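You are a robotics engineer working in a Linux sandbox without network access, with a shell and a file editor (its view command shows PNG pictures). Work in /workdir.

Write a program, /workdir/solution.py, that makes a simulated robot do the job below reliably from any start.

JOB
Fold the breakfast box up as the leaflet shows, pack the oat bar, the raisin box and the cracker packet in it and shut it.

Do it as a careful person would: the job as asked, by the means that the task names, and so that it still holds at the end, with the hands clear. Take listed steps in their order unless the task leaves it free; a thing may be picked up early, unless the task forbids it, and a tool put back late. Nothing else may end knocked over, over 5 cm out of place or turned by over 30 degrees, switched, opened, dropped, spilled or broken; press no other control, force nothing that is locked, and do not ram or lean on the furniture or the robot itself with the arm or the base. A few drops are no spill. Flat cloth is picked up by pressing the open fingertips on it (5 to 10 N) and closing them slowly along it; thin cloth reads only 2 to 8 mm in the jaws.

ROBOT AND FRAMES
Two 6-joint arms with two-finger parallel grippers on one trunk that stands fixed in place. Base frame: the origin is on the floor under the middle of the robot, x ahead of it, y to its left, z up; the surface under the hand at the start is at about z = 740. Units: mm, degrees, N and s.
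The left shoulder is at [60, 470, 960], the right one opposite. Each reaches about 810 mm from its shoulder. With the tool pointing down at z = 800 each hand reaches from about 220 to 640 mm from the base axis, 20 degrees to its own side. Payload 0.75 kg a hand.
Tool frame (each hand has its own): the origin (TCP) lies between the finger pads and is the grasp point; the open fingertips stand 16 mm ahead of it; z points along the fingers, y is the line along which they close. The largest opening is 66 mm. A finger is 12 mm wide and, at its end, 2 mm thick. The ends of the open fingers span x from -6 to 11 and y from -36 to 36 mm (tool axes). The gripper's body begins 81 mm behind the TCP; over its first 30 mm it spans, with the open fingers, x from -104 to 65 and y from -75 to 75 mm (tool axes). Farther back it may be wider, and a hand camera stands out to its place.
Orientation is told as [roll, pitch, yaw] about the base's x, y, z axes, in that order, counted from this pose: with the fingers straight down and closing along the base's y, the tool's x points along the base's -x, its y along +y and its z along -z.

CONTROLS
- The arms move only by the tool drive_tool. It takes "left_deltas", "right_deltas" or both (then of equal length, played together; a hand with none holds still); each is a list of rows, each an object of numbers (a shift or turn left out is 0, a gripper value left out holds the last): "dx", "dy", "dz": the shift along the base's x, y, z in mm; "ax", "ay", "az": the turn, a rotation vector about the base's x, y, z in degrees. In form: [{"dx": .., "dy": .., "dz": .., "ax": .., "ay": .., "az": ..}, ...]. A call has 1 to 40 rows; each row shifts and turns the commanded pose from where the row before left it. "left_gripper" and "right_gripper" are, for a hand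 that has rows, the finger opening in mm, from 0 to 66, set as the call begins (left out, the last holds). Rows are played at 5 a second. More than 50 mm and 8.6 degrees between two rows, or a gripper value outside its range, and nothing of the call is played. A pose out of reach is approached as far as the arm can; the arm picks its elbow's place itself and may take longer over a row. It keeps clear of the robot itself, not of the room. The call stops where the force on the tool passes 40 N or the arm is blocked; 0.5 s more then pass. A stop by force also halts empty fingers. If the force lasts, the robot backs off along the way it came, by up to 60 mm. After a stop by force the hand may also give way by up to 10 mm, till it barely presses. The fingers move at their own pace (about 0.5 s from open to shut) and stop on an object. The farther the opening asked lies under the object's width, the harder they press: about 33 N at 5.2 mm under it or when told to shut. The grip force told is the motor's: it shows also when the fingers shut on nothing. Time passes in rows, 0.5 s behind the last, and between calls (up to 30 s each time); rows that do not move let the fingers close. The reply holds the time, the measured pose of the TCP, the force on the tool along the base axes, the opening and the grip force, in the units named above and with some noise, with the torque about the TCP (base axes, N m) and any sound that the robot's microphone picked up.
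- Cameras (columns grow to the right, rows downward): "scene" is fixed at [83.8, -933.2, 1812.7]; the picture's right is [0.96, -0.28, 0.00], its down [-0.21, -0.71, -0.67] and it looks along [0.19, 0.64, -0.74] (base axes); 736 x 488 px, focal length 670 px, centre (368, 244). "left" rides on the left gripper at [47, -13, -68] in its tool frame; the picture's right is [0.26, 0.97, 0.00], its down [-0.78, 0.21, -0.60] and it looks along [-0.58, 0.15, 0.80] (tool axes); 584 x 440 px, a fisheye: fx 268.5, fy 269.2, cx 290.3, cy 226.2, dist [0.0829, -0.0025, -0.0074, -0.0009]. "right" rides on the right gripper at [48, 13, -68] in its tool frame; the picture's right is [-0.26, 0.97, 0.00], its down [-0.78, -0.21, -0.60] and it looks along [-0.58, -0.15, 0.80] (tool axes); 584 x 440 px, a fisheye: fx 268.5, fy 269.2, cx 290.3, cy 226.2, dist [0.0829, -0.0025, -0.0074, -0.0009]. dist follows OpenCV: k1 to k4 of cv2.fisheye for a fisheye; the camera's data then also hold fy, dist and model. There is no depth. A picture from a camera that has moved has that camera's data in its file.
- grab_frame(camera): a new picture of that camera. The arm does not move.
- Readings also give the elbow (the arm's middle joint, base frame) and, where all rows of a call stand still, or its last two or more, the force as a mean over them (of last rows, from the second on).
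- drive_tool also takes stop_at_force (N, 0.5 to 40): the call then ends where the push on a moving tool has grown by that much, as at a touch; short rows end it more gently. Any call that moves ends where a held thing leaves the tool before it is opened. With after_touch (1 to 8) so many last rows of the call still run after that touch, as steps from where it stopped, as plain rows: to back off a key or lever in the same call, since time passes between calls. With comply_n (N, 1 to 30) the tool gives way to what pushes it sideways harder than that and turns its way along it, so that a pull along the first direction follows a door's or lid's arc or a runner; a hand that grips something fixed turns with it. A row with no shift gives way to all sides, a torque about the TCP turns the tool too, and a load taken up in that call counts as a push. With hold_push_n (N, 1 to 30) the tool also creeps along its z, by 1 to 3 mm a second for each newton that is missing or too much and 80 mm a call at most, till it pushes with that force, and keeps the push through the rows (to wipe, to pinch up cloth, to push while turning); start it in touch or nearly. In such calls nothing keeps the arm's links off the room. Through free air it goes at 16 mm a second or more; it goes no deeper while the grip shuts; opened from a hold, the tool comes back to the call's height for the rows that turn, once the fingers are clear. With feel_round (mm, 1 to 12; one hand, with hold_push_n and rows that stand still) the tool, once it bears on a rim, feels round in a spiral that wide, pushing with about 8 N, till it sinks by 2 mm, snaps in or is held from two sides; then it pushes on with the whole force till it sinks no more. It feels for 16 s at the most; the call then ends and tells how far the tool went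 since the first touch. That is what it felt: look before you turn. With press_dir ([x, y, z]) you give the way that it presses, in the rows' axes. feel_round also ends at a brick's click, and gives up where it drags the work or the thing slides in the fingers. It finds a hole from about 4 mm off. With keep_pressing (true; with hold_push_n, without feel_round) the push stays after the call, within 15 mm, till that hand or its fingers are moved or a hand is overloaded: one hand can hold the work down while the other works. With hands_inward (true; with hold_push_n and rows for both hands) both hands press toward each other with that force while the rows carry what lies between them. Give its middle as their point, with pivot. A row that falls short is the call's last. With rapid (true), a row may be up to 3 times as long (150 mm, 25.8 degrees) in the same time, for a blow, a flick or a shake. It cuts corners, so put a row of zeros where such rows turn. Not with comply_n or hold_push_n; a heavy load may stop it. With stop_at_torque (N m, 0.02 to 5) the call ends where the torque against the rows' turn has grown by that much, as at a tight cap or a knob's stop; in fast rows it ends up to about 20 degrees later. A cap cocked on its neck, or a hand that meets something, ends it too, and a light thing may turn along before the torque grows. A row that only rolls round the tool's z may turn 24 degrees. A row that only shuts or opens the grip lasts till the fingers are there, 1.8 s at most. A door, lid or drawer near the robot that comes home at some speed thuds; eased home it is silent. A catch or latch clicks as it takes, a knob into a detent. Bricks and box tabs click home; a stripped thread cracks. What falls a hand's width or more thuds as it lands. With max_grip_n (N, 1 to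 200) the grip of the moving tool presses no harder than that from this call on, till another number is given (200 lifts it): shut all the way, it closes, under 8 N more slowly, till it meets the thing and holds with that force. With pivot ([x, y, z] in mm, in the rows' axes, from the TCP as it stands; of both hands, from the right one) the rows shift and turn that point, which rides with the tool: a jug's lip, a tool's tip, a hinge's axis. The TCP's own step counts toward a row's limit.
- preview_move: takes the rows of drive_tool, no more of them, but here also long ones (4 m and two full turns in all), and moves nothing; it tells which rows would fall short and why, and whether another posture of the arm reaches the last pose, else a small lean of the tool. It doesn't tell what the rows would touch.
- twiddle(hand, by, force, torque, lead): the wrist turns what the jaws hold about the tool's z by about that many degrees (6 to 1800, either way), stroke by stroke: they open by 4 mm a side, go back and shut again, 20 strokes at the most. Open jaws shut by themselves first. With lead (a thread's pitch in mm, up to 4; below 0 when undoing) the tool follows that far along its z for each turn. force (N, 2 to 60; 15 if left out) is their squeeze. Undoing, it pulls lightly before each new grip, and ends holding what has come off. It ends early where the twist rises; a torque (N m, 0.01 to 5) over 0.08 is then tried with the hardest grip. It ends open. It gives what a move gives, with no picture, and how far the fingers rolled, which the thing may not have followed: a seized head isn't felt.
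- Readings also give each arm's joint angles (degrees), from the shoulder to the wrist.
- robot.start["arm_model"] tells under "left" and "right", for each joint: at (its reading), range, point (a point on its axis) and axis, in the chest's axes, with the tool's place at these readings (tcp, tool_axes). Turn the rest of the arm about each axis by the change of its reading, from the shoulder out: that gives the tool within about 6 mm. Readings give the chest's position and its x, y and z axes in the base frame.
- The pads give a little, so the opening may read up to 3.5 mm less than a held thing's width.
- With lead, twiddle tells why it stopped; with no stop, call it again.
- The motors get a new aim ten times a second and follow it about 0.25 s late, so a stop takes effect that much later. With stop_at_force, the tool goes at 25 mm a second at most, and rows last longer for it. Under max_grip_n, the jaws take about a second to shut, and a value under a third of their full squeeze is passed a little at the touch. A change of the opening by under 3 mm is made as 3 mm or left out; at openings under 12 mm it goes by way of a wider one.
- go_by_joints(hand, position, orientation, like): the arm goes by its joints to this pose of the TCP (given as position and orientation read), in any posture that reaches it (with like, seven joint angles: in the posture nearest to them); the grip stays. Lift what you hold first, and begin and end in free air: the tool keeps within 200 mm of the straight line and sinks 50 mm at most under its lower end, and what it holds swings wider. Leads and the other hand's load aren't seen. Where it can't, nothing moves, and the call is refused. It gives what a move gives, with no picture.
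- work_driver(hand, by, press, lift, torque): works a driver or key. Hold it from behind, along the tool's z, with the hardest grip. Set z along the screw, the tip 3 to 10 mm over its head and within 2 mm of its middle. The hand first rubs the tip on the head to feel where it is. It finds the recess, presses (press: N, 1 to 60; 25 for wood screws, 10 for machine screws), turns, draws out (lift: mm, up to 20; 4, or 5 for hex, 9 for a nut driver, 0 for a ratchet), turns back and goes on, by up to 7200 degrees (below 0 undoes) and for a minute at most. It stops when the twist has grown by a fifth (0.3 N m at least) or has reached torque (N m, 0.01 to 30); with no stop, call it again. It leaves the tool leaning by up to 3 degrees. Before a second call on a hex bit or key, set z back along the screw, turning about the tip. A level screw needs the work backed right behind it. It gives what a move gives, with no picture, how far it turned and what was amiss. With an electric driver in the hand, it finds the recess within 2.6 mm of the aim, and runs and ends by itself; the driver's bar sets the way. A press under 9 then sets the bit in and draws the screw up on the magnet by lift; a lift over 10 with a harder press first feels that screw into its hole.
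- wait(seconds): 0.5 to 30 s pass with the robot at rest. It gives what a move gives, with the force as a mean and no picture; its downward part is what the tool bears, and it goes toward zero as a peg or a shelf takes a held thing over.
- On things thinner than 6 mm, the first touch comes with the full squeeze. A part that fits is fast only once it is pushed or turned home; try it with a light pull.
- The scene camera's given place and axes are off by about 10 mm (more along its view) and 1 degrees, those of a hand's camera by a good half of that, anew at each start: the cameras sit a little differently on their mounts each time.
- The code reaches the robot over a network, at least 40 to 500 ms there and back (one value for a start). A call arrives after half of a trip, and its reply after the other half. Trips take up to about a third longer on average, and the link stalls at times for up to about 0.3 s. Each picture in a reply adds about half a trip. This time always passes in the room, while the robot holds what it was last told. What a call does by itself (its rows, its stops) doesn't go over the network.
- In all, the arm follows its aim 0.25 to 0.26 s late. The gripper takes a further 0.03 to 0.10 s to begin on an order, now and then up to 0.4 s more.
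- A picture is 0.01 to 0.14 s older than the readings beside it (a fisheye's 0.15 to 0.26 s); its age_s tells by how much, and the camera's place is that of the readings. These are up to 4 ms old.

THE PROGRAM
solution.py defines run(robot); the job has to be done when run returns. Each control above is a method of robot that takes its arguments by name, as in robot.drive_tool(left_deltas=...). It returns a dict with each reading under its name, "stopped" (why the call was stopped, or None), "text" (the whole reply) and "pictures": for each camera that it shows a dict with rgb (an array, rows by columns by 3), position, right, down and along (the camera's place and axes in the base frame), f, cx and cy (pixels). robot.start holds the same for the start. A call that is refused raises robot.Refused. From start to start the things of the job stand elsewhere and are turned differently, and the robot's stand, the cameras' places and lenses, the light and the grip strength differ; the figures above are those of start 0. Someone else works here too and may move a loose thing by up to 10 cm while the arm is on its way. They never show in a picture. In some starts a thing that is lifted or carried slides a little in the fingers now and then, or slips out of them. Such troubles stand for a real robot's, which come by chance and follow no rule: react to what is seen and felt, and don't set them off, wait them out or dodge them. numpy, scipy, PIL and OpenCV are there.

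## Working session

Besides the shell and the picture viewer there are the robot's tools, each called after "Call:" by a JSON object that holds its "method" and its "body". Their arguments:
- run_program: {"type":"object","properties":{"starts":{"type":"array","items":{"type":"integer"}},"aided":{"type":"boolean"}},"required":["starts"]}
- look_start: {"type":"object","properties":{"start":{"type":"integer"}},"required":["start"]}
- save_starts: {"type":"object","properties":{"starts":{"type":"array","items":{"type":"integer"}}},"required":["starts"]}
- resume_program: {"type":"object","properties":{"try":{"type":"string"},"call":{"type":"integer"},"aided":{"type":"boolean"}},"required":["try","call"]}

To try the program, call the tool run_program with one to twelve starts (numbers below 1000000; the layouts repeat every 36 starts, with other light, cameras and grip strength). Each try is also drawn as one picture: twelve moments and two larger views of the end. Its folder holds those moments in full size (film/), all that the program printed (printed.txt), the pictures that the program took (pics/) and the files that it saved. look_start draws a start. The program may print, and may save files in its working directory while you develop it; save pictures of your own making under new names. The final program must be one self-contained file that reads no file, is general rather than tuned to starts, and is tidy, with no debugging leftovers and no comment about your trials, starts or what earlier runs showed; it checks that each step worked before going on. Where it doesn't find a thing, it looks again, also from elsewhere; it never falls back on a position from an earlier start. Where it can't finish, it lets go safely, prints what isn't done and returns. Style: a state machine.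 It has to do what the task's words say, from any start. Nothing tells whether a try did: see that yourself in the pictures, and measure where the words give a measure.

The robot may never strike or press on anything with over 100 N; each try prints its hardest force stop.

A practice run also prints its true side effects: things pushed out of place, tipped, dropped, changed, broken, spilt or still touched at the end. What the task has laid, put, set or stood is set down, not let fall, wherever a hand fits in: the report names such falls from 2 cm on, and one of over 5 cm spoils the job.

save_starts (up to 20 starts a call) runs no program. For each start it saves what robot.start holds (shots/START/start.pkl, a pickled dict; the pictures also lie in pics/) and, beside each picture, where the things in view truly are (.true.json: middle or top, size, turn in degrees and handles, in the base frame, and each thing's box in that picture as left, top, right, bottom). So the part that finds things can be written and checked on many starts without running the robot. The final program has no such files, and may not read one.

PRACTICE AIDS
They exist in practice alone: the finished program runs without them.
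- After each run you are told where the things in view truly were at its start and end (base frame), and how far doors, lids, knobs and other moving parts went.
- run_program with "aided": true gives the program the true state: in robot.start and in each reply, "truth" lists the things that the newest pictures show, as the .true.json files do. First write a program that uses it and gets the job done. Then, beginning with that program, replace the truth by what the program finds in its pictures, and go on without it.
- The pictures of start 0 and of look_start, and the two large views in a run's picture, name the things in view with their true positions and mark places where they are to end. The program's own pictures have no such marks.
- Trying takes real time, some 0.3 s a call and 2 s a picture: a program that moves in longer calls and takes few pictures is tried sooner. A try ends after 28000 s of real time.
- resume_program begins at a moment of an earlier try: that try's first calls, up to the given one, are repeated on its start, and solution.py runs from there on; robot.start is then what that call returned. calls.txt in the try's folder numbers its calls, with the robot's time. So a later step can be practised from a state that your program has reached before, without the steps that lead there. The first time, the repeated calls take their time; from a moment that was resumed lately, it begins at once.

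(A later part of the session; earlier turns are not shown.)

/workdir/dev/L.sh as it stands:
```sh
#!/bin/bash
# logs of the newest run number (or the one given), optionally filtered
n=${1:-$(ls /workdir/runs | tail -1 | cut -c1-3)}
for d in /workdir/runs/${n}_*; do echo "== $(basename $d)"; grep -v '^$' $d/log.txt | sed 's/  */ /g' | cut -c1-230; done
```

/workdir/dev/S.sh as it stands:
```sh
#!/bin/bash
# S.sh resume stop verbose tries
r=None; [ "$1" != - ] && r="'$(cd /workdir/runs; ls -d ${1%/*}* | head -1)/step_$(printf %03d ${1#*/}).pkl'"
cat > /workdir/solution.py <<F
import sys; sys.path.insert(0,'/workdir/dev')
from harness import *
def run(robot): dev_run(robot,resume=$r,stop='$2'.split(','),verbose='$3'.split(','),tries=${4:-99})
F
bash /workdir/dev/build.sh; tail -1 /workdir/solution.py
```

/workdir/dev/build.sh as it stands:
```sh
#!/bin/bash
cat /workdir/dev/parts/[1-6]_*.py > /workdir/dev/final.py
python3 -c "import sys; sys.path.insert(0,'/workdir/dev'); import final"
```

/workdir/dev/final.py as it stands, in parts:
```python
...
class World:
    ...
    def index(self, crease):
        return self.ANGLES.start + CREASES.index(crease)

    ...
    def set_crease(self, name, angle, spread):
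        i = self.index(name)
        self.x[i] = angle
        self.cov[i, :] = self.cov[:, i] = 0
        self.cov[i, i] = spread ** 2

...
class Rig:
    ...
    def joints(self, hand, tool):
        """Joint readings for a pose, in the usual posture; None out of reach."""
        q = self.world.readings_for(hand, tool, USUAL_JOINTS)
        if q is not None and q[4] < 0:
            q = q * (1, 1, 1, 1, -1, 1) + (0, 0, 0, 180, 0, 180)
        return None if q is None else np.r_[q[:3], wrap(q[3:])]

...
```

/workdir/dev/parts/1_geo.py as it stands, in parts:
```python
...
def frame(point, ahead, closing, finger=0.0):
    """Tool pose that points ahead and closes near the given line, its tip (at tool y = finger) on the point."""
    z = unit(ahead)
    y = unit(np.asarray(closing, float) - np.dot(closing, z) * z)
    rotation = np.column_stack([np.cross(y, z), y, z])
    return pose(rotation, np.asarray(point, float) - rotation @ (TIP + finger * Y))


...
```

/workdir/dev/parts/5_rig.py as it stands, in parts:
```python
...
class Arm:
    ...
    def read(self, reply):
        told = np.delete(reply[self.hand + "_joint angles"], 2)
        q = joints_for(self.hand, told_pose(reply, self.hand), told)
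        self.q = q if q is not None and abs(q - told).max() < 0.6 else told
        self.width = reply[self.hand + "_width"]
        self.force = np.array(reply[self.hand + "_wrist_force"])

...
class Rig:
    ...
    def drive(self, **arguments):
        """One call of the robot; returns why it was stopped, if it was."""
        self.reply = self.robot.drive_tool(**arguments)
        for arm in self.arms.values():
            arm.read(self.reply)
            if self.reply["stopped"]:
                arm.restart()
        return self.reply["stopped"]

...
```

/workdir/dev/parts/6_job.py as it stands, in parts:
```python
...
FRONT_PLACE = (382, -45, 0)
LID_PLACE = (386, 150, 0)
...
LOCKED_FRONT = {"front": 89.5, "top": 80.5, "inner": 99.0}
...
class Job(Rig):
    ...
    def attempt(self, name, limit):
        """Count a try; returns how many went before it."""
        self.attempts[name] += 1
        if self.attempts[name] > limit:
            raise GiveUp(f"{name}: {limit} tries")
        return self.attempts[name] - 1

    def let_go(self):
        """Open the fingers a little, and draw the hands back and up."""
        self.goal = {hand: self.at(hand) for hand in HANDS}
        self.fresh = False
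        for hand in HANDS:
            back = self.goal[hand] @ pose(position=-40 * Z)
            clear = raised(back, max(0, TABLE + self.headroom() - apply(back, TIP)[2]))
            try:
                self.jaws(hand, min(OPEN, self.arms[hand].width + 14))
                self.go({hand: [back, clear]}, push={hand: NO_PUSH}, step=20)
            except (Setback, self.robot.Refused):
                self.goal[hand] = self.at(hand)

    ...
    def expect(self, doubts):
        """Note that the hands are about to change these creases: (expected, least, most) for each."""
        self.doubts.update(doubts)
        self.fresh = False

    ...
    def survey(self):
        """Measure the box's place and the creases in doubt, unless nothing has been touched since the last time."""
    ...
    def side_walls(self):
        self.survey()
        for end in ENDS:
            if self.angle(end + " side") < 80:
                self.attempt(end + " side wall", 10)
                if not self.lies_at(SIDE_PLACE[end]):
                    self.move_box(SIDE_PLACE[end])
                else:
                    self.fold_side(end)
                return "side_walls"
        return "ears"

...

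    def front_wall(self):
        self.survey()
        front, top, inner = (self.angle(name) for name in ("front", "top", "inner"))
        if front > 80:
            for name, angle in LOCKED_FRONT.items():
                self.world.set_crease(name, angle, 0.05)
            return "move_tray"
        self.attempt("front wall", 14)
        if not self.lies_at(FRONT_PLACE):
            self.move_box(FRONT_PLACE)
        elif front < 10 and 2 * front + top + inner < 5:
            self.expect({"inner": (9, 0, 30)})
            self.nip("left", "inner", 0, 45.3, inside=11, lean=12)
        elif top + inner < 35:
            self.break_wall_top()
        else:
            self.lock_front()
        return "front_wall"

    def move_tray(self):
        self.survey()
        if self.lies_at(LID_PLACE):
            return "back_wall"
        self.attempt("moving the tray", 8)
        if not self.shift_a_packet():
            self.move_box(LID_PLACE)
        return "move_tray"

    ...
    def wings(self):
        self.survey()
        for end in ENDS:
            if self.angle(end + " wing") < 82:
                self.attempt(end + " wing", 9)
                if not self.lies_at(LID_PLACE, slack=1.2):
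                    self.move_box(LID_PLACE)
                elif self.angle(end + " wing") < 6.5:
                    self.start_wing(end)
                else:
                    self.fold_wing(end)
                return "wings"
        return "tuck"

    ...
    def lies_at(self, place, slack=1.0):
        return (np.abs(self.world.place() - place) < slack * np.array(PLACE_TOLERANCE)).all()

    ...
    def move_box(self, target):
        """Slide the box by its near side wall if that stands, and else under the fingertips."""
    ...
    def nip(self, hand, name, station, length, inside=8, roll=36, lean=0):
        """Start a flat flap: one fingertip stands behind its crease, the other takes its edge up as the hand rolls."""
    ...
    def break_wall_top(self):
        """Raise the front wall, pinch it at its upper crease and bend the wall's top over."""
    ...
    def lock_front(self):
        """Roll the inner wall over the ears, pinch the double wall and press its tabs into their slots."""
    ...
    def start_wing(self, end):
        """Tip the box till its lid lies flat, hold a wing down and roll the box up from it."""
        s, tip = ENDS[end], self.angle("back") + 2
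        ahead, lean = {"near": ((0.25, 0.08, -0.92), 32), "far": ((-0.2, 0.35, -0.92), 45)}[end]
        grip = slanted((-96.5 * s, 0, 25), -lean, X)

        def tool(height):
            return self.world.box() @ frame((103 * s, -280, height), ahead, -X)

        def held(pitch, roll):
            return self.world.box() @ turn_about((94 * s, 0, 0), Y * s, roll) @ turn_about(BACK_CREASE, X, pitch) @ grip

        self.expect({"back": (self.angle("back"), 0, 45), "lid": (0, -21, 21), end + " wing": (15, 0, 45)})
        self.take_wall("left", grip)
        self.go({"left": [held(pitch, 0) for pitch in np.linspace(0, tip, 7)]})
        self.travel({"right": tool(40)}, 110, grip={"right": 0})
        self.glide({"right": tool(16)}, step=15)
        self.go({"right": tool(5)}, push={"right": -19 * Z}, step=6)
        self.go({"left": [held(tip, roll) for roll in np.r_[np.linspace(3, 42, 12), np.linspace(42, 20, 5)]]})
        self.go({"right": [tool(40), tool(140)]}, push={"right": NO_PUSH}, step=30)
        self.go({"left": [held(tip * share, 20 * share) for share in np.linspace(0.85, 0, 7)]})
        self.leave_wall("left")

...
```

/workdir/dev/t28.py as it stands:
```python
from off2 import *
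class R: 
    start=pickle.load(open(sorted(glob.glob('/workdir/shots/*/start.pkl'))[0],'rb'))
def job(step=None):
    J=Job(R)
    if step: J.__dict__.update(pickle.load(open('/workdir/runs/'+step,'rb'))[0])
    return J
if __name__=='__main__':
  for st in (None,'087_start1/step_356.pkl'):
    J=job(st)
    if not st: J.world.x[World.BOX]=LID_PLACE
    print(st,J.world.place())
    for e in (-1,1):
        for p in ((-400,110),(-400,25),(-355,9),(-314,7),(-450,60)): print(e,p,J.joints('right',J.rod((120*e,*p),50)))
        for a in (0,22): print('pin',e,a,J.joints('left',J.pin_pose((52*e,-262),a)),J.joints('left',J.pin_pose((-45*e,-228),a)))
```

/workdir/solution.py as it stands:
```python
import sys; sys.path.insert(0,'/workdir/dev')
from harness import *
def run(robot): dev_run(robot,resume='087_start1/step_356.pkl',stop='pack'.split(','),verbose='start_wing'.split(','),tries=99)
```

Call:
{"method": "resume_program", "body": {"try": "runs/087_start1", "call": 356, "aided": true}}

```text
start 1: the program ran to its end; ended at 908 s after 163 calls; force stops 0; side effects: none; picture: runs/095_start1/film.png
truly, at the start (base frame, mm): breakfast box middle [297.0, -42.0, 741.0], turned 159.0 degrees; oat bar middle [374.0, 444.0, 750.0], turned -178.0 degrees; breakfast box inside top [296.0, -44.0, 743.0], turned 159.0 degrees; raisin box middle [284.0, 334.0, 749.0], turned -128.0 degrees; cracker packet middle [483.0, 199.0, 750.0], turned -101.0 degrees; breakfast box left side middle [409.0, -86.0, 741.0], turned to 0.0 degrees (shut 90.0, open 0.0); breakfast box front wall middle [342.0, 75.0, 741.0], turned to -0.0 degrees (shut 90.0, open 0.0); breakfast box left front ear middle [455.0, 33.0, 741.0], turned to -0.0 degrees (shut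 90.0, open 0.0); breakfast box wall top middle [352.0, 100.0, 741.0], turned to -0.0 degrees (shut 90.0, open 0.0); breakfast box inner wall middle [362.0, 126.0, 741.0], turned to 0.0 degrees (shut 90.0, open 0.0); breakfast box back wall middle [251.0, -160.0, 741.0], turned to -0.0 degrees (shut 90.0, open 0.0); breakfast box right side middle [184.0, 1.0, 741.0], turned to 0.0 degrees (shut 90.0, open 0.0); breakfast box left back ear middle [364.0, -203.0, 741.0], turned to 0.0 degrees (shut 90.0, open 0.0); breakfast box right front ear middle [231.0, 120.0, 741.0], turned to -0.0 degrees (shut 90.0, open 0.0); breakfast box right back ear middle [139.0, -115.0, 741.0], turned to 0.0 degrees (shut 90.0, open 0.0); breakfast box lid middle [208.0, -272.0, 741.0], turned to 0.0 degrees (shut 90.0, open 0.0)
truly, at the end (base frame, mm): breakfast box middle [384.0, 168.0, 741.0], turned 177.0 degrees; oat bar middle [374.0, 444.0, 750.0], turned -178.0 degrees; breakfast box inside top [383.0, 167.0, 743.0], turned 177.0 degrees; raisin box middle [284.0, 334.0, 749.0], turned -128.0 degrees; cracker packet middle [391.0, 337.0, 750.0], turned -6.0 degrees; breakfast box lid flap middle [367.0, -168.0, 832.0], turned to 57.3 degrees (shut 90.0, open 0.0); breakfast box wall top middle [388.0, 267.0, 790.0], turned to 80.5 degrees (shut 90.0, open 0.0); breakfast box front wall middle [389.0, 270.0, 766.0], turned to 89.5 degrees (shut 90.0, open 0.0); breakfast box inner wall middle [388.0, 263.0, 767.0], turned to 98.6 degrees (shut 90.0, open 0.0); breakfast box lid middle [372.0, -71.0, 785.0], turned to -1.7 degrees (shut 90.0, open 0.0); breakfast box left lid wing middle [461.0, -73.0, 804.0], turned to 97.5 degrees (shut 90.0, open 0.0); breakfast box right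 lid wing middle [280.0, -64.0, 804.0], turned to 90.0 degrees (shut 90.0, open 0.0); breakfast box left side middle [479.0, 164.0, 766.0], turned to 91.5 degrees (shut 90.0, open 0.0); breakfast box right side middle [288.0, 173.0, 766.0], turned to 91.1 degrees (shut 90.0, open 0.0); breakfast box left back ear middle [447.0, 66.0, 765.0], turned to 87.2 degrees (shut 90.0, open 0.0); breakfast box right back ear middle [310.0, 73.0, 765.0], turned to 88.0 degrees (shut 90.0, open 0.0)
truly, parts that move: breakfast box left side turns from 90 (shut) to 0 (open) degrees: 0 at the start, 0 to 161.4 on the way, 91.5 at the end; breakfast box front wall turns from 90 (shut) to 0 (open) degrees: -0 at the start, -0.2 to 90.6 on the way, 89.5 at the end; breakfast box left front ear turns from 90 (shut) to 0 (open) degrees: -0 at the start, -78.8 to 167.6 on the way, 89.6 at the end; breakfast box wall top turns from 90 (shut) to 0 (open) degrees: -0 at the start, -1.1 to 101.9 on the way, 80.5 at the end; breakfast box inner wall turns from 90 (shut) to 0 (open) degrees: 0 at the start, 0 to 112 on the way, 98.6 at the end; breakfast box back wall turns from 90 (shut) to 0 (open) degrees: -0 at the start, -0.9 to 81.1 on the way, 18.7 at the end; breakfast box right side turns from 90 (shut) to 0 (open) degrees: 0 at the start, 0 to 160.9 on the way, 91.1 at the end; breakfast box left back ear turns from 90 (shut) to 0 (open) degrees: 0 at the start, -78.9 to 165 on the way, 87.2 at the end
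```

```bash
cd /workdir; bash dev/L.sh
```

```text
== 095_start1
WINGS 356
 > start_wing near
 start_wing:14 361 l [96 -21 68] e [-0.9 0.2 -0.6] F [-10, 7, 1] w2 back=26.4 lid=-1.3 nw=0.2 383.0 131.0
 start_wing:15 362 r [-103 -279 38] e [-0.2 0.8 -1.9] F [1, 2, 2] w0 back=26.7 lid=-1.3 nw=0.2 384.0 131.0
 start_wing:16 363 r [-103 -281 15.7] e [-0.3 -0.7 -0.3] F [1, 1, 4] w0 back=26.7 lid=-1.3 nw=0.2 384.0 131.0
 TEXT 364 right hand out of reach, approached as far as the arm can: row 1 (row 1: the arm would meet the robot's body; short by 14.0 mm and 1.0 degrees)
 start_wing:17 364 r [-103 -281 15.6] e [-0.4 -0.9 10.6] F [0, 0, 4] w0 back=26.7 lid=-1.3 nw=0.2 384.0 131.0
 start_wing:18 365 l [61 -20 128] e [-0.5 1.2 -0.9] F [-7, 7, -1] w2 back=31.0 lid=-3.2 nw=2.2 361.0 132.0
 start_wing:19 366 r [-97 -266 163] e [5.2 13.1 23] F [0, 0, -5] w0 back=30.7 lid=-3.0 nw=2.0 360.0 131.0
 start_wing:20 367 l [98 2.0 26] e [1.1 1.9 0.8] F [-8, 4, 3] w2 back=22.7 lid=-2.9 nw=1.7 386.0 146.0
WINGS 370
 survey 375 t699 [384 149 -0.7] err [-2.8 5.0 0.3] 283/297 back 22/(22.2) lid -2/-2.3 nw -0/1.7
 > start_wing near
 start_wing:14 380 l [95 -18.5 64] e [-1.5 -0.2 0.1] F [-11, 6, 2] w2 back=24.0 lid=-2.3 nw=1.7 385.0 134.0
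 start_wing:15 381 r [-105 -284 38] e [-2.1 -3.5 -1.9] F [2, 2, 3] w0 back=24.1 lid=-2.1 nw=1.6 386.0 134.0
 start_wing:16 382 r [-104 -283 14.7] e [-0.9 -2.5 -1.4] F [0, 1, 3] w0 back=24.1 lid=-2.1 nw=1.6 386.0 134.0
 TEXT 383 right hand out of reach, approached as far as the arm can: row 1 (row 1: the arm would meet the robot's body; short by 14.0 mm and 1.0 degrees)
 start_wing:17 383 r [-104 -283 14.5] e [-1.0 -2.6 9.4] F [1, 1, 3] w0 back=24.1 lid=-2.1 nw=1.6 386.0 134.0
 start_wing:18 384 l [62 -16.5 123] e [-1.1 1.7 -2.0] F [-6, 7, -1] w2 back=27.8 lid=-3.2 nw=2.9 364.0 136.0
 start_wing:19 385 r [-98 -269 162] e [4.3 10.0 22] F [-1, 0, -5] w0 back=27.7 lid=-2.8 nw=2.6 364.0 135.0
 start_wing:20 386 l [97 1.5 26] e [0.1 1.5 1.0] F [-9, 5, 4] w2 back=22.9 lid=-2.7 nw=2.1 387.0 146.0
WINGS 389
 survey 394 t728 [384 151 -0.7] err [-2.6 4.8 0.3] 279/294 back 21/(22.2) lid -1/-2.3 ns 94/90.6 nw 1/2.1
 > start_wing near
 start_wing:14 399 l [96 -17.7 63] e [-0.8 0.0 -0.1] F [-10, 7, 0] w2 back=24.1 lid=-2.3 nw=2.1 385.0 134.0
 start_wing:15 400 r [-106 -283 32] e [-3.0 -2.4 -7.8] F [0, 3, 3] w0 back=24.3 lid=-2.1 nw=2.0 386.0 135.0
 start_wing:15 401 r [-105 -283 33] e [-1.6 -2.7 -7.4] F [3, 4, -2] w0 back=24.3 lid=-2.1 nw=2.0 386.0 134.0
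 start_wing:15 402 r [-105 -284 33] e [-2.3 -3.9 -7.5] F [1, 2, -7] w0 back=24.3 lid=-2.1 nw=2.0 386.0 134.0
 start_wing:15 403 r [-105 -283 37] e [-2.1 -2.8 -2.7] F [1, 2, -5] w0 back=24.3 lid=-2.1 nw=2.0 386.0 134.0
 start_wing:16 404 r [-102 -278 24] e [0.7 2.0 8.2] F [0, 0, 3] w0 back=24.3 lid=-2.1 nw=2.0 386.0 134.0
 start_wing:16 405 r [-103 -280 17.1] e [-0.2 0.1 1.1] F [-2, -2, 4] w0 back=24.3 lid=-2.1 nw=2.0 386.0 134.0
 TEXT 406 right hand out of reach, approached as far as the arm can: row 1 (row 1: the arm would meet the robot's body; short by 6.0 mm and 0.0 degrees)
 start_wing:17 406 r [-104 -281 10.4] e [-0.5 -1.0 5.4] F [1, 2, 3] w0 back=24.3 lid=-2.1 nw=2.0 387.0 134.0
 start_wing:18 407 l [64 -16.1 124] e [0.3 1.5 -0.9] F [-7, 6, 0] w2 back=26.6 lid=-2.8 nw=8.2 366.0 137.0
 start_wing:19 408 r [-98 -269 157] e [4.5 10.6 17.0] F [-1, 0, -6] w0 back=26.2 lid=-2.8 nw=7.9 365.0 136.0
 start_wing:20 409 l [97 0.3 26] e [0.3 0.3 0.6] F [-8, 4, 2] w2 back=23.2 lid=-2.8 nw=7.9 387.0 145.0
WINGS 412
 survey 417 t761 [385 150 -0.8] err [-2.8 4.6 0.2] 283/296 back 22/(22.4) lid -2/-2.5 nw 7/7.9
 > fold_wing near
 > sweep near wing
WINGS 450
 survey 453 t807 [386 160 -0.2] err [-2.4 4.7 0.8] 283/294 back 20/(20.5) lid -1/-1.4 nw 93/90.1
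 > start_wing far
 start_wing:14 458 l [-97 -15.7 60] e [-0.6 0.5 -1.2] F [0, 1, -7] w2 back=22.7 lid=-1.4 fw=0.2 387.0 147.0
 start_wing:15 459 r [104 -280 42] e [1.2 0.1 1.8] F [2, 3, 4] w0 back=22.9 lid=-1.5 fw=0.2 387.0 146.0
 start_wing:16 460 r [104 -280 17.9] e [1.1 0.1 2.0] F [2, 2, 3] w0 back=22.9 lid=-1.5 fw=0.2 387.0 145.0
 start_wing:17 461 r [100 -283 3.3] e [-3.2 -2.8 -1.7] F [-2, -1, 24] w0 back=21.6 lid=0.1 fw=0.7 387.0 145.0
 start_wing:18 462 l [-63 -15.0 121] e [1.6 1.1 -2.1] F [8, -6, -4] w2 back=21.7 lid=-0.3 fw=19.2 409.0 146.0
 start_wing:19 463 r [102 -282 135] e [-0.8 -1.6 -5.0] F [0, 1, -6] w0 back=22.2 lid=-0.5 fw=16.9 408.0 145.0
 start_wing:20 464 l [-98 0.7 23] e [-1.4 0.6 -1.5] F [1, -2, 2] w2 back=21.8 lid=-1.5 fw=16.6 386.0 154.0
WINGS 467
 survey 470 t835 [385 159 -0.5] err [-2.1 4.7 0.5] 269/281 back 23/(21.8) lid -2/-1.6 nw 94/90.0 fw 14/16.6
 > fold_wing far
 > sweep far wing
WINGS 502
 survey 505 t881 [386 164 -2.3] err [-2.3 3.9 0.7] 263/280 back 18/(18.8) lid -0/-1.7 nw 93/90.0 fw 99/97.5
TUCK 505
 > fold_tuck
TUCK 516
 survey 519 t908 [383 173 -2.5] err [-1.3 5.1 0.5] 278/289 back 18/(18.7) lid -1/-1.7 tuck 57/57.3
END 519 t 908.0
```

```bash
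cd /workdir; sed -i 's/"near": ((0.25, 0.08, -0.92), 32)/"near": ((0, 0.06, -1), 32)/' dev/parts/6_job.py; cd dev; python3 - <<'P'
from t28 import *
for st in ('087_start1/step_356.pkl','087_start7/step_450.pkl'):
  J=job(st)
  print([J.joints('right',J.world.box() @ frame((-102,-280,a), (0,0.06,-1), -X)).round() for a in (5,40,140)])
P
cd ..; grep -n "heard" -r runs/087_start7/log.txt runs/087_start7/calls.txt | head; sed -n 1,5p runs/087_start7/calls.txt; grep -rh "heard" runs/0[6-9]*/log.txt | sed 's/TEXT [0-9]*//' | sort | uniq -c
```

```text
[array([ 56.,  29., 111.,   2.,  37., -39.]), array([ 56.,  24., 110.,   2.,  43., -38.]), array([ 56.,  13., 105.,   1.,  59., -38.])]
[array([ 55.,  30., 109.,   4.,  40., -36.]), array([ 55.,  25., 109.,   4.,  45., -36.]), array([ 55.,  14., 103.,   3.,  61., -35.])]
runs/087_start7/log.txt:73:   TEXT 331 heard: click, click
1 4.8 s drive_tool
2 4.9 s grab_frame
3 5.3 s grab_frame
4 11.1 s drive_tool
5 11.2 s grab_frame
      5     heard: click, click
```

```bash
cd /workdir; python3 - <<'P'
p='dev/parts/5_rig.py'; s=open(p).read()
s=s.replace('''        self.goal = {hand: self.at(hand) for hand in HANDS}

    def at(''','''        self.goal = {hand: self.at(hand) for hand in HANDS}
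        self.clicks = 0

    def at(''')
s=s.replace('''        self.reply = self.robot.drive_tool(**arguments)
''','''        self.reply = self.robot.drive_tool(**arguments)
        self.clicks += self.reply["text"].count("click")
''')
open(p,'w').write(s)
p='dev/parts/6_job.py'; s=open(p).read()
old=s[s.index('    def front_wall(self)'):s.index('    def move_tray')]
new='''    def front_wall(self):
        self.survey()
        front, top, inner = (self.angle(name) for name in ("front", "top", "inner"))
        if front > 80 and (self.clicks >= 2 or self.attempts["pressing the tabs home"] >= 3):
            for name, angle in LOCKED_FRONT.items():
                self.world.set_crease(name, angle, 0.05)
            return "move_tray"
        self.attempt("front wall", 14)
        if not self.lies_at(FRONT_PLACE):
            self.move_box(FRONT_PLACE)
        elif front < 10 and 2 * front + top + inner < 5:
            self.expect({"inner": (9, 0, 30)})
            self.nip("left", "inner", 0, 45.3, inside=11, lean=12)
        elif top + inner < 35:
            self.break_wall_top()
        else:
            self.attempt("pressing the tabs home", 8)
            self.lock_front()
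        return "front_wall"

'''
s=s.replace(old,new)
s=s.replace('self.attempt(end + " wing", 9)','self.attempt(end + " wing", 12)')
s=s.replace('''                if not self.lies_at(LID_PLACE, slack=1.2):
                    self.move_box(LID_PLACE)
                elif self.angle(end + " wing") < 6.5:''','''                if not self.lies_at(LID_PLACE, slack=1.2):
                    self.move_box(LID_PLACE)
                elif self.angle(end + " wing") < 8:''')
s=s.replace('''        self.survey()
        if self.angle("tuck") > 48:
            return "pack"
''','''        self.survey()
        if self.angle("back") < 12:
            return "back_wall"
        if self.angle("tuck") > 48:
            return "pack"
''')
open(p,'w').write(s)
P
bash dev/S.sh - none none
```

```text
def run(robot): dev_run(robot,resume=None,stop='none'.split(','),verbose='none'.split(','),tries=99)
```

Call:
{"method": "run_program", "body": {"starts": [0,2,3,4,6,9], "aided": true}}

```text
start 0: the program ran to its end; ended at 1050 s after 600 calls; force stops 0; side effects: none; picture: runs/096_start0/film.png
truly, at the start (base frame, mm): breakfast box middle [345.0, -91.0, 741.0], turned 156.0 degrees; oat bar middle [238.0, 213.0, 750.0], turned -72.0 degrees; breakfast box inside top [344.0, -93.0, 743.0], turned 156.0 degrees; raisin box middle [384.0, 201.0, 749.0], turned -80.0 degrees; cracker packet middle [501.0, 196.0, 750.0], turned 21.0 degrees; breakfast box right side middle [235.0, -41.0, 741.0], turned to 0.0 degrees (shut 90.0, open 0.0); breakfast box front wall middle [397.0, 23.0, 741.0], turned to -0.0 degrees (shut 90.0, open 0.0); breakfast box back wall middle [293.0, -206.0, 741.0], turned to -0.0 degrees (shut 90.0, open 0.0); breakfast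 box left side middle [455.0, -141.0, 741.0], turned to 0.0 degrees (shut 90.0, open 0.0); breakfast box wall top middle [408.0, 48.0, 741.0], turned to 0.0 degrees (shut 90.0, open 0.0); breakfast box right front ear middle [288.0, 75.0, 741.0], turned to -0.0 degrees (shut 90.0, open 0.0); breakfast box right back ear middle [183.0, -155.0, 741.0], turned to 0.0 degrees (shut 90.0, open 0.0); breakfast box inner wall middle [419.0, 73.0, 741.0], turned to 0.0 degrees (shut 90.0, open 0.0); breakfast box left front ear middle [507.0, -25.0, 741.0], turned to -0.0 degrees (shut 90.0, open 0.0); breakfast box left back ear middle [403.0, -255.0, 741.0], turned to 0.0 degrees (shut 90.0, open 0.0); breakfast box lid middle [243.0, -315.0, 741.0], turned to 0.0 degrees (shut 90.0, open 0.0)
truly, at the end (base frame, mm): breakfast box wall top middle [381.0, 265.0, 790.0], turned to 80.4 degrees (shut 90.0, open 0.0); breakfast box front wall middle [381.0, 268.0, 766.0], turned to 89.5 degrees (shut 90.0, open 0.0); breakfast box inner wall middle [381.0, 261.0, 767.0], turned to 98.6 degrees (shut 90.0, open 0.0); breakfast box back wall middle [383.0, 64.0, 766.0], turned to 87.5 degrees (shut 90.0, open 0.0); breakfast box lid middle [382.0, 160.0, 786.0], turned to 94.4 degrees (shut 90.0, open 0.0); breakfast box left side middle [478.0, 167.0, 766.0], turned to 90.7 degrees (shut 90.0, open 0.0); breakfast box right side middle [286.0, 166.0, 766.0], turned to 90.2 degrees (shut 90.0, open 0.0); leaflet middle [682.0, -252.0, 873.0], turned -86.0 degrees
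truly, parts that move: breakfast box right side turns from 90 (shut) to 0 (open) degrees: 0 at the start, 0 to 161.1 on the way, 90.2 at the end; breakfast box front wall turns from 90 (shut) to 0 (open) degrees: -0 at the start, -0.2 to 90.5 on the way, 89.5 at the end; breakfast box back wall turns from 90 (shut) to 0 (open) degrees: -0 at the start, -0.5 to 90.5 on the way, 87.5 at the end; breakfast box left side turns from 90 (shut) to 0 (open) degrees: 0 at the start, 0 to 161.5 on the way, 90.7 at the end; breakfast box wall top turns from 90 (shut) to 0 (open) degrees: 0 at the start, -0.2 to 104.8 on the way, 80.4 at the end; breakfast box right front ear turns from 90 (shut) to 0 (open) degrees: -0 at the start, -78.7 to 164.8 on the way, 89.6 at the end; breakfast box right back ear turns from 90 (shut) to 0 (open) degrees: 0 at the start, -78.6 to 165.7 on the way, 89.4 at the end; breakfast box inner wall turns from 90 (shut) to 0 (open) degrees: 0 at the start, -0.1 to 112.3 on the way, 98.6 at the end
Setback at moving the packets aside: the cracker packet is not in the fingers
The box is folded, packed and shut.

start 2: the program ran to its end; ended at 1114 s after 651 calls; force stops 0; side effects: none; picture: runs/096_start2/film.png
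truly, at the start (base frame, mm): breakfast box middle [403.0, -248.0, 741.0], turned -174.0 degrees; oat bar middle [256.0, 19.0, 750.0], turned -67.0 degrees; breakfast box inside top [403.0, -250.0, 743.0], turned -174.0 degrees; raisin box middle [588.0, 141.0, 749.0], turned -73.0 degrees; cracker packet middle [338.0, 147.0, 750.0], turned -64.0 degrees; breakfast box inner wall middle [383.0, -69.0, 741.0], turned to 0.0 degrees (shut 90.0, open 0.0); breakfast box right side middle [283.0, -262.0, 741.0], turned to 0.0 degrees (shut 90.0, open 0.0); breakfast box wall top middle [386.0, -96.0, 741.0], turned to -0.0 degrees (shut 90.0, open 0.0); breakfast box front wall middle [389.0, -123.0, 741.0], turned to -0.0 degrees (shut 90.0, open 0.0); breakfast box right front ear middle [269.0, -135.0, 741.0], turned to -0.0 degrees (shut 90.0, open 0.0); breakfast box left side middle [523.0, -234.0, 741.0], turned to 0.0 degrees (shut 90.0, open 0.0); breakfast box back wall middle [417.0, -373.0, 741.0], turned to -0.0 degrees (shut 90.0, open 0.0); breakfast box right back ear middle [297.0, -386.0, 741.0], turned to 0.0 degrees (shut 90.0, open 0.0); breakfast box left front ear middle [509.0, -108.0, 741.0], turned to -0.0 degrees (shut 90.0, open 0.0); breakfast box left back ear middle [537.0, -359.0, 741.0], turned to 0.0 degrees (shut 90.0, open 0.0); leaflet middle [688.0, -190.0, 873.0], turned -90.0 degrees
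truly, at the end (base frame, mm): breakfast box inside top [381.0, 163.0, 743.0], turned -179.0 degrees; breakfast box wall top middle [380.0, 263.0, 790.0], turned to 79.9 degrees (shut 90.0, open 0.0); breakfast box front wall middle [380.0, 267.0, 766.0], turned to 89.5 degrees (shut 90.0, open 0.0); breakfast box inner wall middle [380.0, 260.0, 767.0], turned to 99.1 degrees (shut 90.0, open 0.0); breakfast box lid flap middle [380.0, 255.0, 763.0], turned to 85.3 degrees (shut 90.0, open 0.0); breakfast box back wall middle [382.0, 62.0, 766.0], turned to 87.5 degrees (shut 90.0, open 0.0); breakfast box lid middle [381.0, 158.0, 786.0], turned to 94.4 degrees (shut 90.0, open 0.0); breakfast box left side middle [477.0, 166.0, 766.0], turned to 90.0 degrees (shut 90.0, open 0.0); breakfast box right side middle [285.0, 164.0, 766.0], turned to 90.9 degrees (shut 90.0, open 0.0); breakfast box right lid wing middle [289.0, 159.0, 767.0], turned to 88.9 degrees (shut 90.0, open 0.0); leaflet middle [688.0, -190.0, 873.0], turned -90.0 degrees
truly, parts that move: breakfast box inner wall turns from 90 (shut) to 0 (open) degrees: 0 at the start, 0 to 111 on the way, 99.1 at the end; breakfast box right side turns from 90 (shut) to 0 (open) degrees: 0 at the start, 0 to 160.3 on the way, 90.9 at the end; breakfast box wall top turns from 90 (shut) to 0 (open) degrees: -0 at the start, -0.8 to 100.9 on the way, 79.9 at the end; breakfast box front wall turns from 90 (shut) to 0 (open) degrees: -0 at the start, -0.2 to 90.5 on the way, 89.5 at the end; breakfast box right front ear turns from 90 (shut) to 0 (open) degrees: -0 at the start, -75.5 to 164.5 on the way, 89.6 at the end; breakfast box left side turns from 90 (shut) to 0 (open) degrees: 0 at the start, 0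 to 161.1 on the way, 90 at the end; breakfast box back wall turns from 90 (shut) to 0 (open) degrees: -0 at the start, -0.5 to 90.5 on the way, 87.5 at the end; breakfast box right back ear turns from 90 (shut) to 0 (open) degrees: 0 at the start, -75.5 to 167.1 on the way, 89.5 at the end
The box is folded, packed and shut.

start 3: the program ran to its end; ended at 1207 s after 581 calls; force stops 0; side effects: none; picture: runs/096_start3/film.png
truly, at the start (base frame, mm): breakfast box middle [464.0, -266.0, 741.0], turned -172.0 degrees; oat bar middle [506.0, 202.0, 750.0], turned 112.0 degrees; breakfast box inside top [464.0, -268.0, 743.0], turned -172.0 degrees; raisin box middle [305.0, 15.0, 749.0], turned -134.0 degrees; cracker packet middle [364.0, 107.0, 750.0], turned -175.0 degrees; breakfast box right side middle [344.0, -284.0, 741.0], turned to 0.0 degrees (shut 90.0, open 0.0); breakfast box right front ear middle [326.0, -158.0, 741.0], turned to -0.0 degrees (shut 90.0, open 0.0); breakfast box front wall middle [445.0, -142.0, 741.0], turned to -0.0 degrees (shut 90.0, open 0.0); breakfast box right back ear middle [363.0, -408.0, 741.0], turned to 0.0 degrees (shut 90.0, open 0.0); breakfast box back wall middle [482.0, -391.0, 741.0], turned to -0.0 degrees (shut 90.0, open 0.0); breakfast box wall top middle [441.0, -115.0, 741.0], turned to 0.0 degrees (shut 90.0, open 0.0); breakfast box inner wall middle [438.0, -88.0, 741.0], turned to 0.0 degrees (shut 90.0, open 0.0); breakfast box left side middle [583.0, -249.0, 741.0], turned to 0.0 degrees (shut 90.0, open 0.0); breakfast box left front ear middle [564.0, -123.0, 741.0], turned to -0.0 degrees (shut 90.0, open 0.0); breakfast box left back ear middle [601.0,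 -373.0, 741.0], turned to 0.0 degrees (shut 90.0, open 0.0); breakfast box right lid wing middle [390.0, -529.0, 741.0], turned to 0.0 degrees (shut 90.0, open 0.0)
truly, at the end (base frame, mm): breakfast box wall top middle [379.0, 259.0, 790.0], turned to 80.1 degrees (shut 90.0, open 0.0); breakfast box front wall middle [379.0, 263.0, 766.0], turned to 89.5 degrees (shut 90.0, open 0.0); breakfast box inner wall middle [379.0, 256.0, 767.0], turned to 98.9 degrees (shut 90.0, open 0.0); breakfast box back wall middle [373.0, 58.0, 766.0], turned to 87.5 degrees (shut 90.0, open 0.0); breakfast box lid middle [376.0, 154.0, 786.0], turned to 94.4 degrees (shut 90.0, open 0.0); breakfast box left side middle [472.0, 158.0, 766.0], turned to 90.3 degrees (shut 90.0, open 0.0); breakfast box right side middle [280.0, 164.0, 766.0], turned to 91.5 degrees (shut 90.0, open 0.0)
truly, parts that move: breakfast box right side turns from 90 (shut) to 0 (open) degrees: 0 at the start, 0 to 161 on the way, 91.5 at the end; breakfast box right front ear turns from 90 (shut) to 0 (open) degrees: -0 at the start, -78.3 to 164.8 on the way, 89.6 at the end; breakfast box front wall turns from 90 (shut) to 0 (open) degrees: -0 at the start, -0.2 to 90.5 on the way, 89.5 at the end; breakfast box right back ear turns from 90 (shut) to 0 (open) degrees: 0 at the start, -78.3 to 167.7 on the way, 89.5 at the end; breakfast box back wall turns from 90 (shut) to 0 (open) degrees: -0 at the start, -0.8 to 90.5 on the way, 87.5 at the end; breakfast box wall top turns from 90 (shut) to 0 (open) degrees: 0 at the start, -0.2 to 104.6 on the way, 80.1 at the end; breakfast box inner wall turns from 90 (shut) to 0 (open) degrees: 0 at the start, 0 to 111.2 on the way, 98.9 at the end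; breakfast box left side turns from 90 (shut) to 0 (open) degrees: 0 at the start, 0 to 161.1 on the way, 90.3 at the end
The box is folded, packed and shut.

start 4: the program ran to its end; ended at 1135 s after 569 calls; force stops 0; side effects: none; picture: runs/096_start4/film.png
truly, at the start (base frame, mm): breakfast box middle [301.0, -195.0, 741.0], turned -173.0 degrees; oat bar middle [253.0, 106.0, 750.0], turned 101.0 degrees; breakfast box inside top [301.0, -196.0, 743.0], turned -173.0 degrees; raisin box middle [344.0, 79.0, 749.0], turned 42.0 degrees; cracker packet middle [466.0, 225.0, 750.0], turned -52.0 degrees; breakfast box inner wall middle [278.0, -16.0, 741.0], turned to 0.0 degrees (shut 90.0, open 0.0); breakfast box wall top middle [282.0, -43.0, 741.0], turned to 0.0 degrees (shut 90.0, open 0.0); breakfast box left front ear middle [405.0, -53.0, 741.0], turned to -0.0 degrees (shut 90.0, open 0.0); breakfast box front wall middle [285.0, -70.0, 741.0], turned to -0.0 degrees (shut 90.0, open 0.0); breakfast box left side middle [420.0, -180.0, 741.0], turned to 0.0 degrees (shut 90.0, open 0.0); breakfast box right side middle [181.0, -210.0, 741.0], turned to 0.0 degrees (shut 90.0, open 0.0); breakfast box right front ear middle [165.0, -83.0, 741.0], turned to -0.0 degrees (shut 90.0, open 0.0); breakfast box back wall middle [316.0, -320.0, 741.0], turned to -0.0 degrees (shut 90.0, open 0.0); breakfast box left back ear middle [436.0, -304.0, 741.0], turned to 0.0 degrees (shut 90.0, open 0.0); breakfast box right back ear middle [196.0, -334.0, 741.0], turned to 0.0 degrees (shut 90.0, open 0.0); breakfast box lid middle [331.0, -439.0, 741.0], turned to 0.0 degrees (shut 90.0, open 0.0)
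truly, at the end (base frame, mm): breakfast box wall top middle [384.0, 259.0, 790.0], turned to 80.1 degrees (shut 90.0, open 0.0); breakfast box front wall middle [384.0, 263.0, 766.0], turned to 89.5 degrees (shut 90.0, open 0.0); breakfast box inner wall middle [384.0, 256.0, 767.0], turned to 99.0 degrees (shut 90.0, open 0.0); breakfast box back wall middle [385.0, 58.0, 766.0], turned to 87.5 degrees (shut 90.0, open 0.0); breakfast box lid middle [384.0, 154.0, 786.0], turned to 94.4 degrees (shut 90.0, open 0.0); breakfast box right side middle [288.0, 161.0, 766.0], turned to 90.8 degrees (shut 90.0, open 0.0); breakfast box left side middle [481.0, 161.0, 766.0], turned to 90.2 degrees (shut 90.0, open 0.0); leaflet middle [711.0, -300.0, 873.0], turned -80.0 degrees
truly, parts that move: breakfast box inner wall turns from 90 (shut) to 0 (open) degrees: 0 at the start, -0.1 to 111.5 on the way, 99 at the end; breakfast box wall top turns from 90 (shut) to 0 (open) degrees: 0 at the start, -0.7 to 105.1 on the way, 80.1 at the end; breakfast box left front ear turns from 90 (shut) to 0 (open) degrees: -0 at the start, -78.8 to 165.8 on the way, 89.6 at the end; breakfast box front wall turns from 90 (shut) to 0 (open) degrees: -0 at the start, -0.2 to 90.5 on the way, 89.5 at the end; breakfast box left side turns from 90 (shut) to 0 (open) degrees: 0 at the start, 0 to 161.1 on the way, 90.2 at the end; breakfast box right side turns from 90 (shut) to 0 (open) degrees: 0 at the start, 0 to 161 on the way, 90.8 at the end; breakfast box right front ear turns from 90 (shut) to 0 (open) degrees: -0 at the start, -78.5 to 163.9 on the way, 89.6 at the end; breakfast box back wall turns from 90 (shut) to 0 (open) degrees: -0 at the start, -0.2 to 90.5 on the way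, 87.5 at the end
The box is folded, packed and shut.

start 6: the program ran to its end; ended at 1160 s after 615 calls; force stops 0; side effects: none; picture: runs/096_start6/film.png
truly, at the start (base frame, mm): breakfast box middle [475.0, -259.0, 741.0], turned -159.0 degrees; oat bar middle [328.0, 59.0, 750.0], turned 82.0 degrees; breakfast box inside top [475.0, -261.0, 743.0], turned -159.0 degrees; raisin box middle [482.0, 128.0, 749.0], turned 49.0 degrees; cracker packet middle [625.0, 79.0, 750.0], turned 120.0 degrees; breakfast box right side middle [362.0, -303.0, 741.0], turned to 0.0 degrees (shut 90.0, open 0.0); breakfast box right front ear middle [316.0, -185.0, 741.0], turned to -0.0 degrees (shut 90.0, open 0.0); breakfast box right back ear middle [408.0, -420.0, 741.0], turned to 0.0 degrees (shut 90.0, open 0.0); breakfast box front wall middle [429.0, -142.0, 741.0], turned to -0.0 degrees (shut 90.0, open 0.0); breakfast box back wall middle [521.0, -376.0, 741.0], turned to -0.0 degrees (shut 90.0, open 0.0); breakfast box wall top middle [419.0, -117.0, 741.0], turned to 0.0 degrees (shut 90.0, open 0.0); breakfast box inner wall middle [409.0, -92.0, 741.0], turned to 0.0 degrees (shut 90.0, open 0.0); breakfast box left side middle [587.0, -215.0, 741.0], turned to 0.0 degrees (shut 90.0, open 0.0); breakfast box right lid wing middle [463.0, -532.0, 741.0], turned to 0.0 degrees (shut 90.0, open 0.0); breakfast box left front ear middle [541.0, -97.0, 741.0], turned to -0.0 degrees (shut 90.0, open 0.0); breakfast box left back ear middle [633.0, -332.0, 741.0], turned to 0.0 degrees (shut 90.0, open 0.0)
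truly, at the end (base frame, mm): breakfast box middle [371.0, 166.0, 741.0], turned -178.0 degrees; oat bar middle [366.0, 350.0, 750.0], turned 180.0 degrees; breakfast box inside top [371.0, 164.0, 743.0], turned -178.0 degrees; raisin box middle [478.0, 349.0, 749.0], turned 1.0 degrees; cracker packet middle [625.0, 79.0, 750.0], turned 120.0 degrees; breakfast box lid flap middle [381.0, -180.0, 832.0], turned to 0.8 degrees (shut 90.0, open 0.0); breakfast box wall top middle [368.0, 264.0, 790.0], turned to 80.1 degrees (shut 90.0, open 0.0); breakfast box lid middle [378.0, -71.0, 792.0], turned to -1.3 degrees (shut 90.0, open 0.0); breakfast box right lid wing middle [290.0, -70.0, 811.0], turned to 101.5 degrees (shut 90.0, open 0.0); breakfast box front wall middle [368.0, 268.0, 766.0], turned to 89.5 degrees (shut 90.0, open 0.0); breakfast box inner wall middle [368.0, 261.0, 767.0], turned to 98.9 degrees (shut 90.0, open 0.0); breakfast box left lid wing middle [489.0, -71.0, 793.0], turned to 0.4 degrees (shut 90.0, open 0.0); breakfast box left side middle [468.0, 169.0, 766.0], turned to 89.6 degrees (shut 90.0, open 0.0); breakfast box right side middle [275.0, 163.0, 766.0], turned to 90.2 degrees (shut 90.0, open 0.0); breakfast box back wall middle [375.0, 42.0, 750.0], turned to 21.4 degrees (shut 90.0, open 0.0); breakfast box left back ear middle [444.0, 70.0, 766.0], turned to 89.3 degrees (shut 90.0, open 0.0)
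truly, parts that move: breakfast box right side turns from 90 (shut) to 0 (open) degrees: 0 at the start, 0 to 160.6 on the way, 90.2 at the end; breakfast box right front ear turns from 90 (shut) to 0 (open) degrees: -0 at the start, -77.2 to 166.8 on the way, 89.6 at the end; breakfast box right back ear turns from 90 (shut) to 0 (open) degrees: 0 at the start, -77.2 to 167.9 on the way, 90 at the end; breakfast box front wall turns from 90 (shut) to 0 (open) degrees: -0 at the start, -0.2 to 90.5 on the way, 89.5 at the end; breakfast box back wall turns from 90 (shut) to 0 (open) degrees: -0 at the start, -0.5 to 81.2 on the way, 21.4 at the end; breakfast box wall top turns from 90 (shut) to 0 (open) degrees: 0 at the start, -0.8 to 101.3 on the way, 80.1 at the end; breakfast box inner wall turns from 90 (shut) to 0 (open) degrees: 0 at the start, 0 to 110.5 on the way, 98.9 at the end; breakfast box left side turns from 90 (shut) to 0 (open) degrees: 0 at the start, 0 to 160.6 on the way, 89.6 at the end
Gave up (near wing: 12 tries). Not done: the lid's wings, the lid's flap, packing, shutting the lid.

start 9: the program ran to its end; ended at 41 s after 26 calls; force stops 0; side effects: none; picture: runs/096_start9/film.png
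truly, at the start (base frame, mm): breakfast box middle [478.0, 0.0, 741.0], turned -168.0 degrees; oat bar middle [336.0, 332.0, 750.0], turned -125.0 degrees; breakfast box inside top [478.0, -2.0, 743.0], turned -168.0 degrees; raisin box middle [592.0, 311.0, 749.0], turned 118.0 degrees; cracker packet middle [447.0, 304.0, 750.0], turned -109.0 degrees; breakfast box right side middle [360.0, -26.0, 741.0], turned to 0.0 degrees (shut 90.0, open 0.0); breakfast box right back ear middle [387.0, -148.0, 741.0], turned to 0.0 degrees (shut 90.0, open 0.0); breakfast box right front ear middle [333.0, 99.0, 741.0], turned to -0.0 degrees (shut 90.0, open 0.0); breakfast box back wall middle [504.0, -123.0, 741.0], turned to -0.0 degrees (shut 90.0, open 0.0); breakfast box front wall middle [451.0, 123.0, 741.0], turned to -0.0 degrees (shut 90.0, open 0.0); breakfast box wall top middle [446.0, 149.0, 741.0], turned to 0.0 degrees (shut 90.0, open 0.0); breakfast box inner wall middle [440.0, 176.0, 741.0], turned to 0.0 degrees (shut 90.0, open 0.0); breakfast box right lid wing middle [422.0, -268.0, 741.0], turned to 0.0 degrees (shut 90.0, open 0.0); breakfast box left side middle [596.0, 25.0, 741.0], turned to 0.0 degrees (shut 90.0, open 0.0); breakfast box lid middle [530.0, -241.0, 741.0], turned to 0.0 degrees (shut 90.0, open 0.0); breakfast box left back ear middle [622.0, -97.0, 741.0], turned to 0.0 degrees (shut 90.0, open 0.0)
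truly, at the end (base frame, mm): breakfast box middle [478.0, 0.0, 741.0], turned -168.0 degrees; oat bar middle [336.0, 332.0, 750.0], turned -125.0 degrees; breakfast box inside top [478.0, -2.0, 743.0], turned -168.0 degrees; raisin box middle [592.0, 311.0, 749.0], turned 118.0 degrees; cracker packet middle [447.0, 304.0, 750.0], turned -109.0 degrees; breakfast box inner wall middle [440.0, 176.0, 741.0], turned to 0.0 degrees (shut 90.0, open 0.0); breakfast box wall top middle [446.0, 149.0, 741.0], turned to 0.0 degrees (shut 90.0, open 0.0); breakfast box right lid wing middle [422.0, -268.0, 741.0], turned to 0.0 degrees (shut 90.0, open 0.0); breakfast box front wall middle [451.0, 123.0, 741.0], turned to -0.0 degrees (shut 90.0, open 0.0); breakfast box right front ear middle [333.0, 99.0, 741.0], turned to -0.0 degrees (shut 90.0, open 0.0); breakfast box lid flap middle [554.0, -355.0, 741.0], turned to 0.0 degrees (shut 90.0, open 0.0); breakfast box lid middle [530.0, -241.0, 741.0], turned to 0.0 degrees (shut 90.0, open 0.0); breakfast box right back ear middle [387.0, -148.0, 741.0], turned to 0.0 degrees (shut 90.0, open 0.0); breakfast box left front ear middle [569.0, 150.0, 741.0], turned to -0.0 degrees (shut 90.0, open 0.0); breakfast box back wall middle [504.0, -123.0, 741.0], turned to -0.0 degrees (shut 90.0, open 0.0); breakfast box left lid wing middle [639.0, -221.0, 741.0], turned to 0.0 degrees (shut 90.0, open 0.0)
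truly, parts that move: breakfast box right side turns from 90 (shut) to 0 (open) degrees: 0 at the start, 0 to 0 on the way, 0 at the end; breakfast box right back ear turns from 90 (shut) to 0 (open) degrees: 0 at the start, 0 to 0 on the way, 0 at the end; breakfast box right front ear turns from 90 (shut) to 0 (open) degrees: -0 at the start, -0 to -0 on the way, -0 at the end; breakfast box back wall turns from 90 (shut) to 0 (open) degrees: -0 at the start, -0 to -0 on the way, -0 at the end; breakfast box front wall turns from 90 (shut) to 0 (open) degrees: -0 at the start, -0 to -0 on the way, -0 at the end; breakfast box wall top turns from 90 (shut) to 0 (open) degrees: 0 at the start, 0 to 0 on the way, 0 at the end; breakfast box inner wall turns from 90 (shut) to 0 (open) degrees: 0 at the start, 0 to 0 on the way, 0 at the end; breakfast box right lid wing turns from 90 (shut) to 0 (open) degrees: 0 at the start, 0 to 0 on the way, 0 at the end
Gave up (no free place for the oat bar). Not done: moving the packets aside, laying the blank out, the side walls, the ears, the front wall, moving the tray, the back wall, the lid's wings, the lid's flap, packing, shutting the lid.
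```

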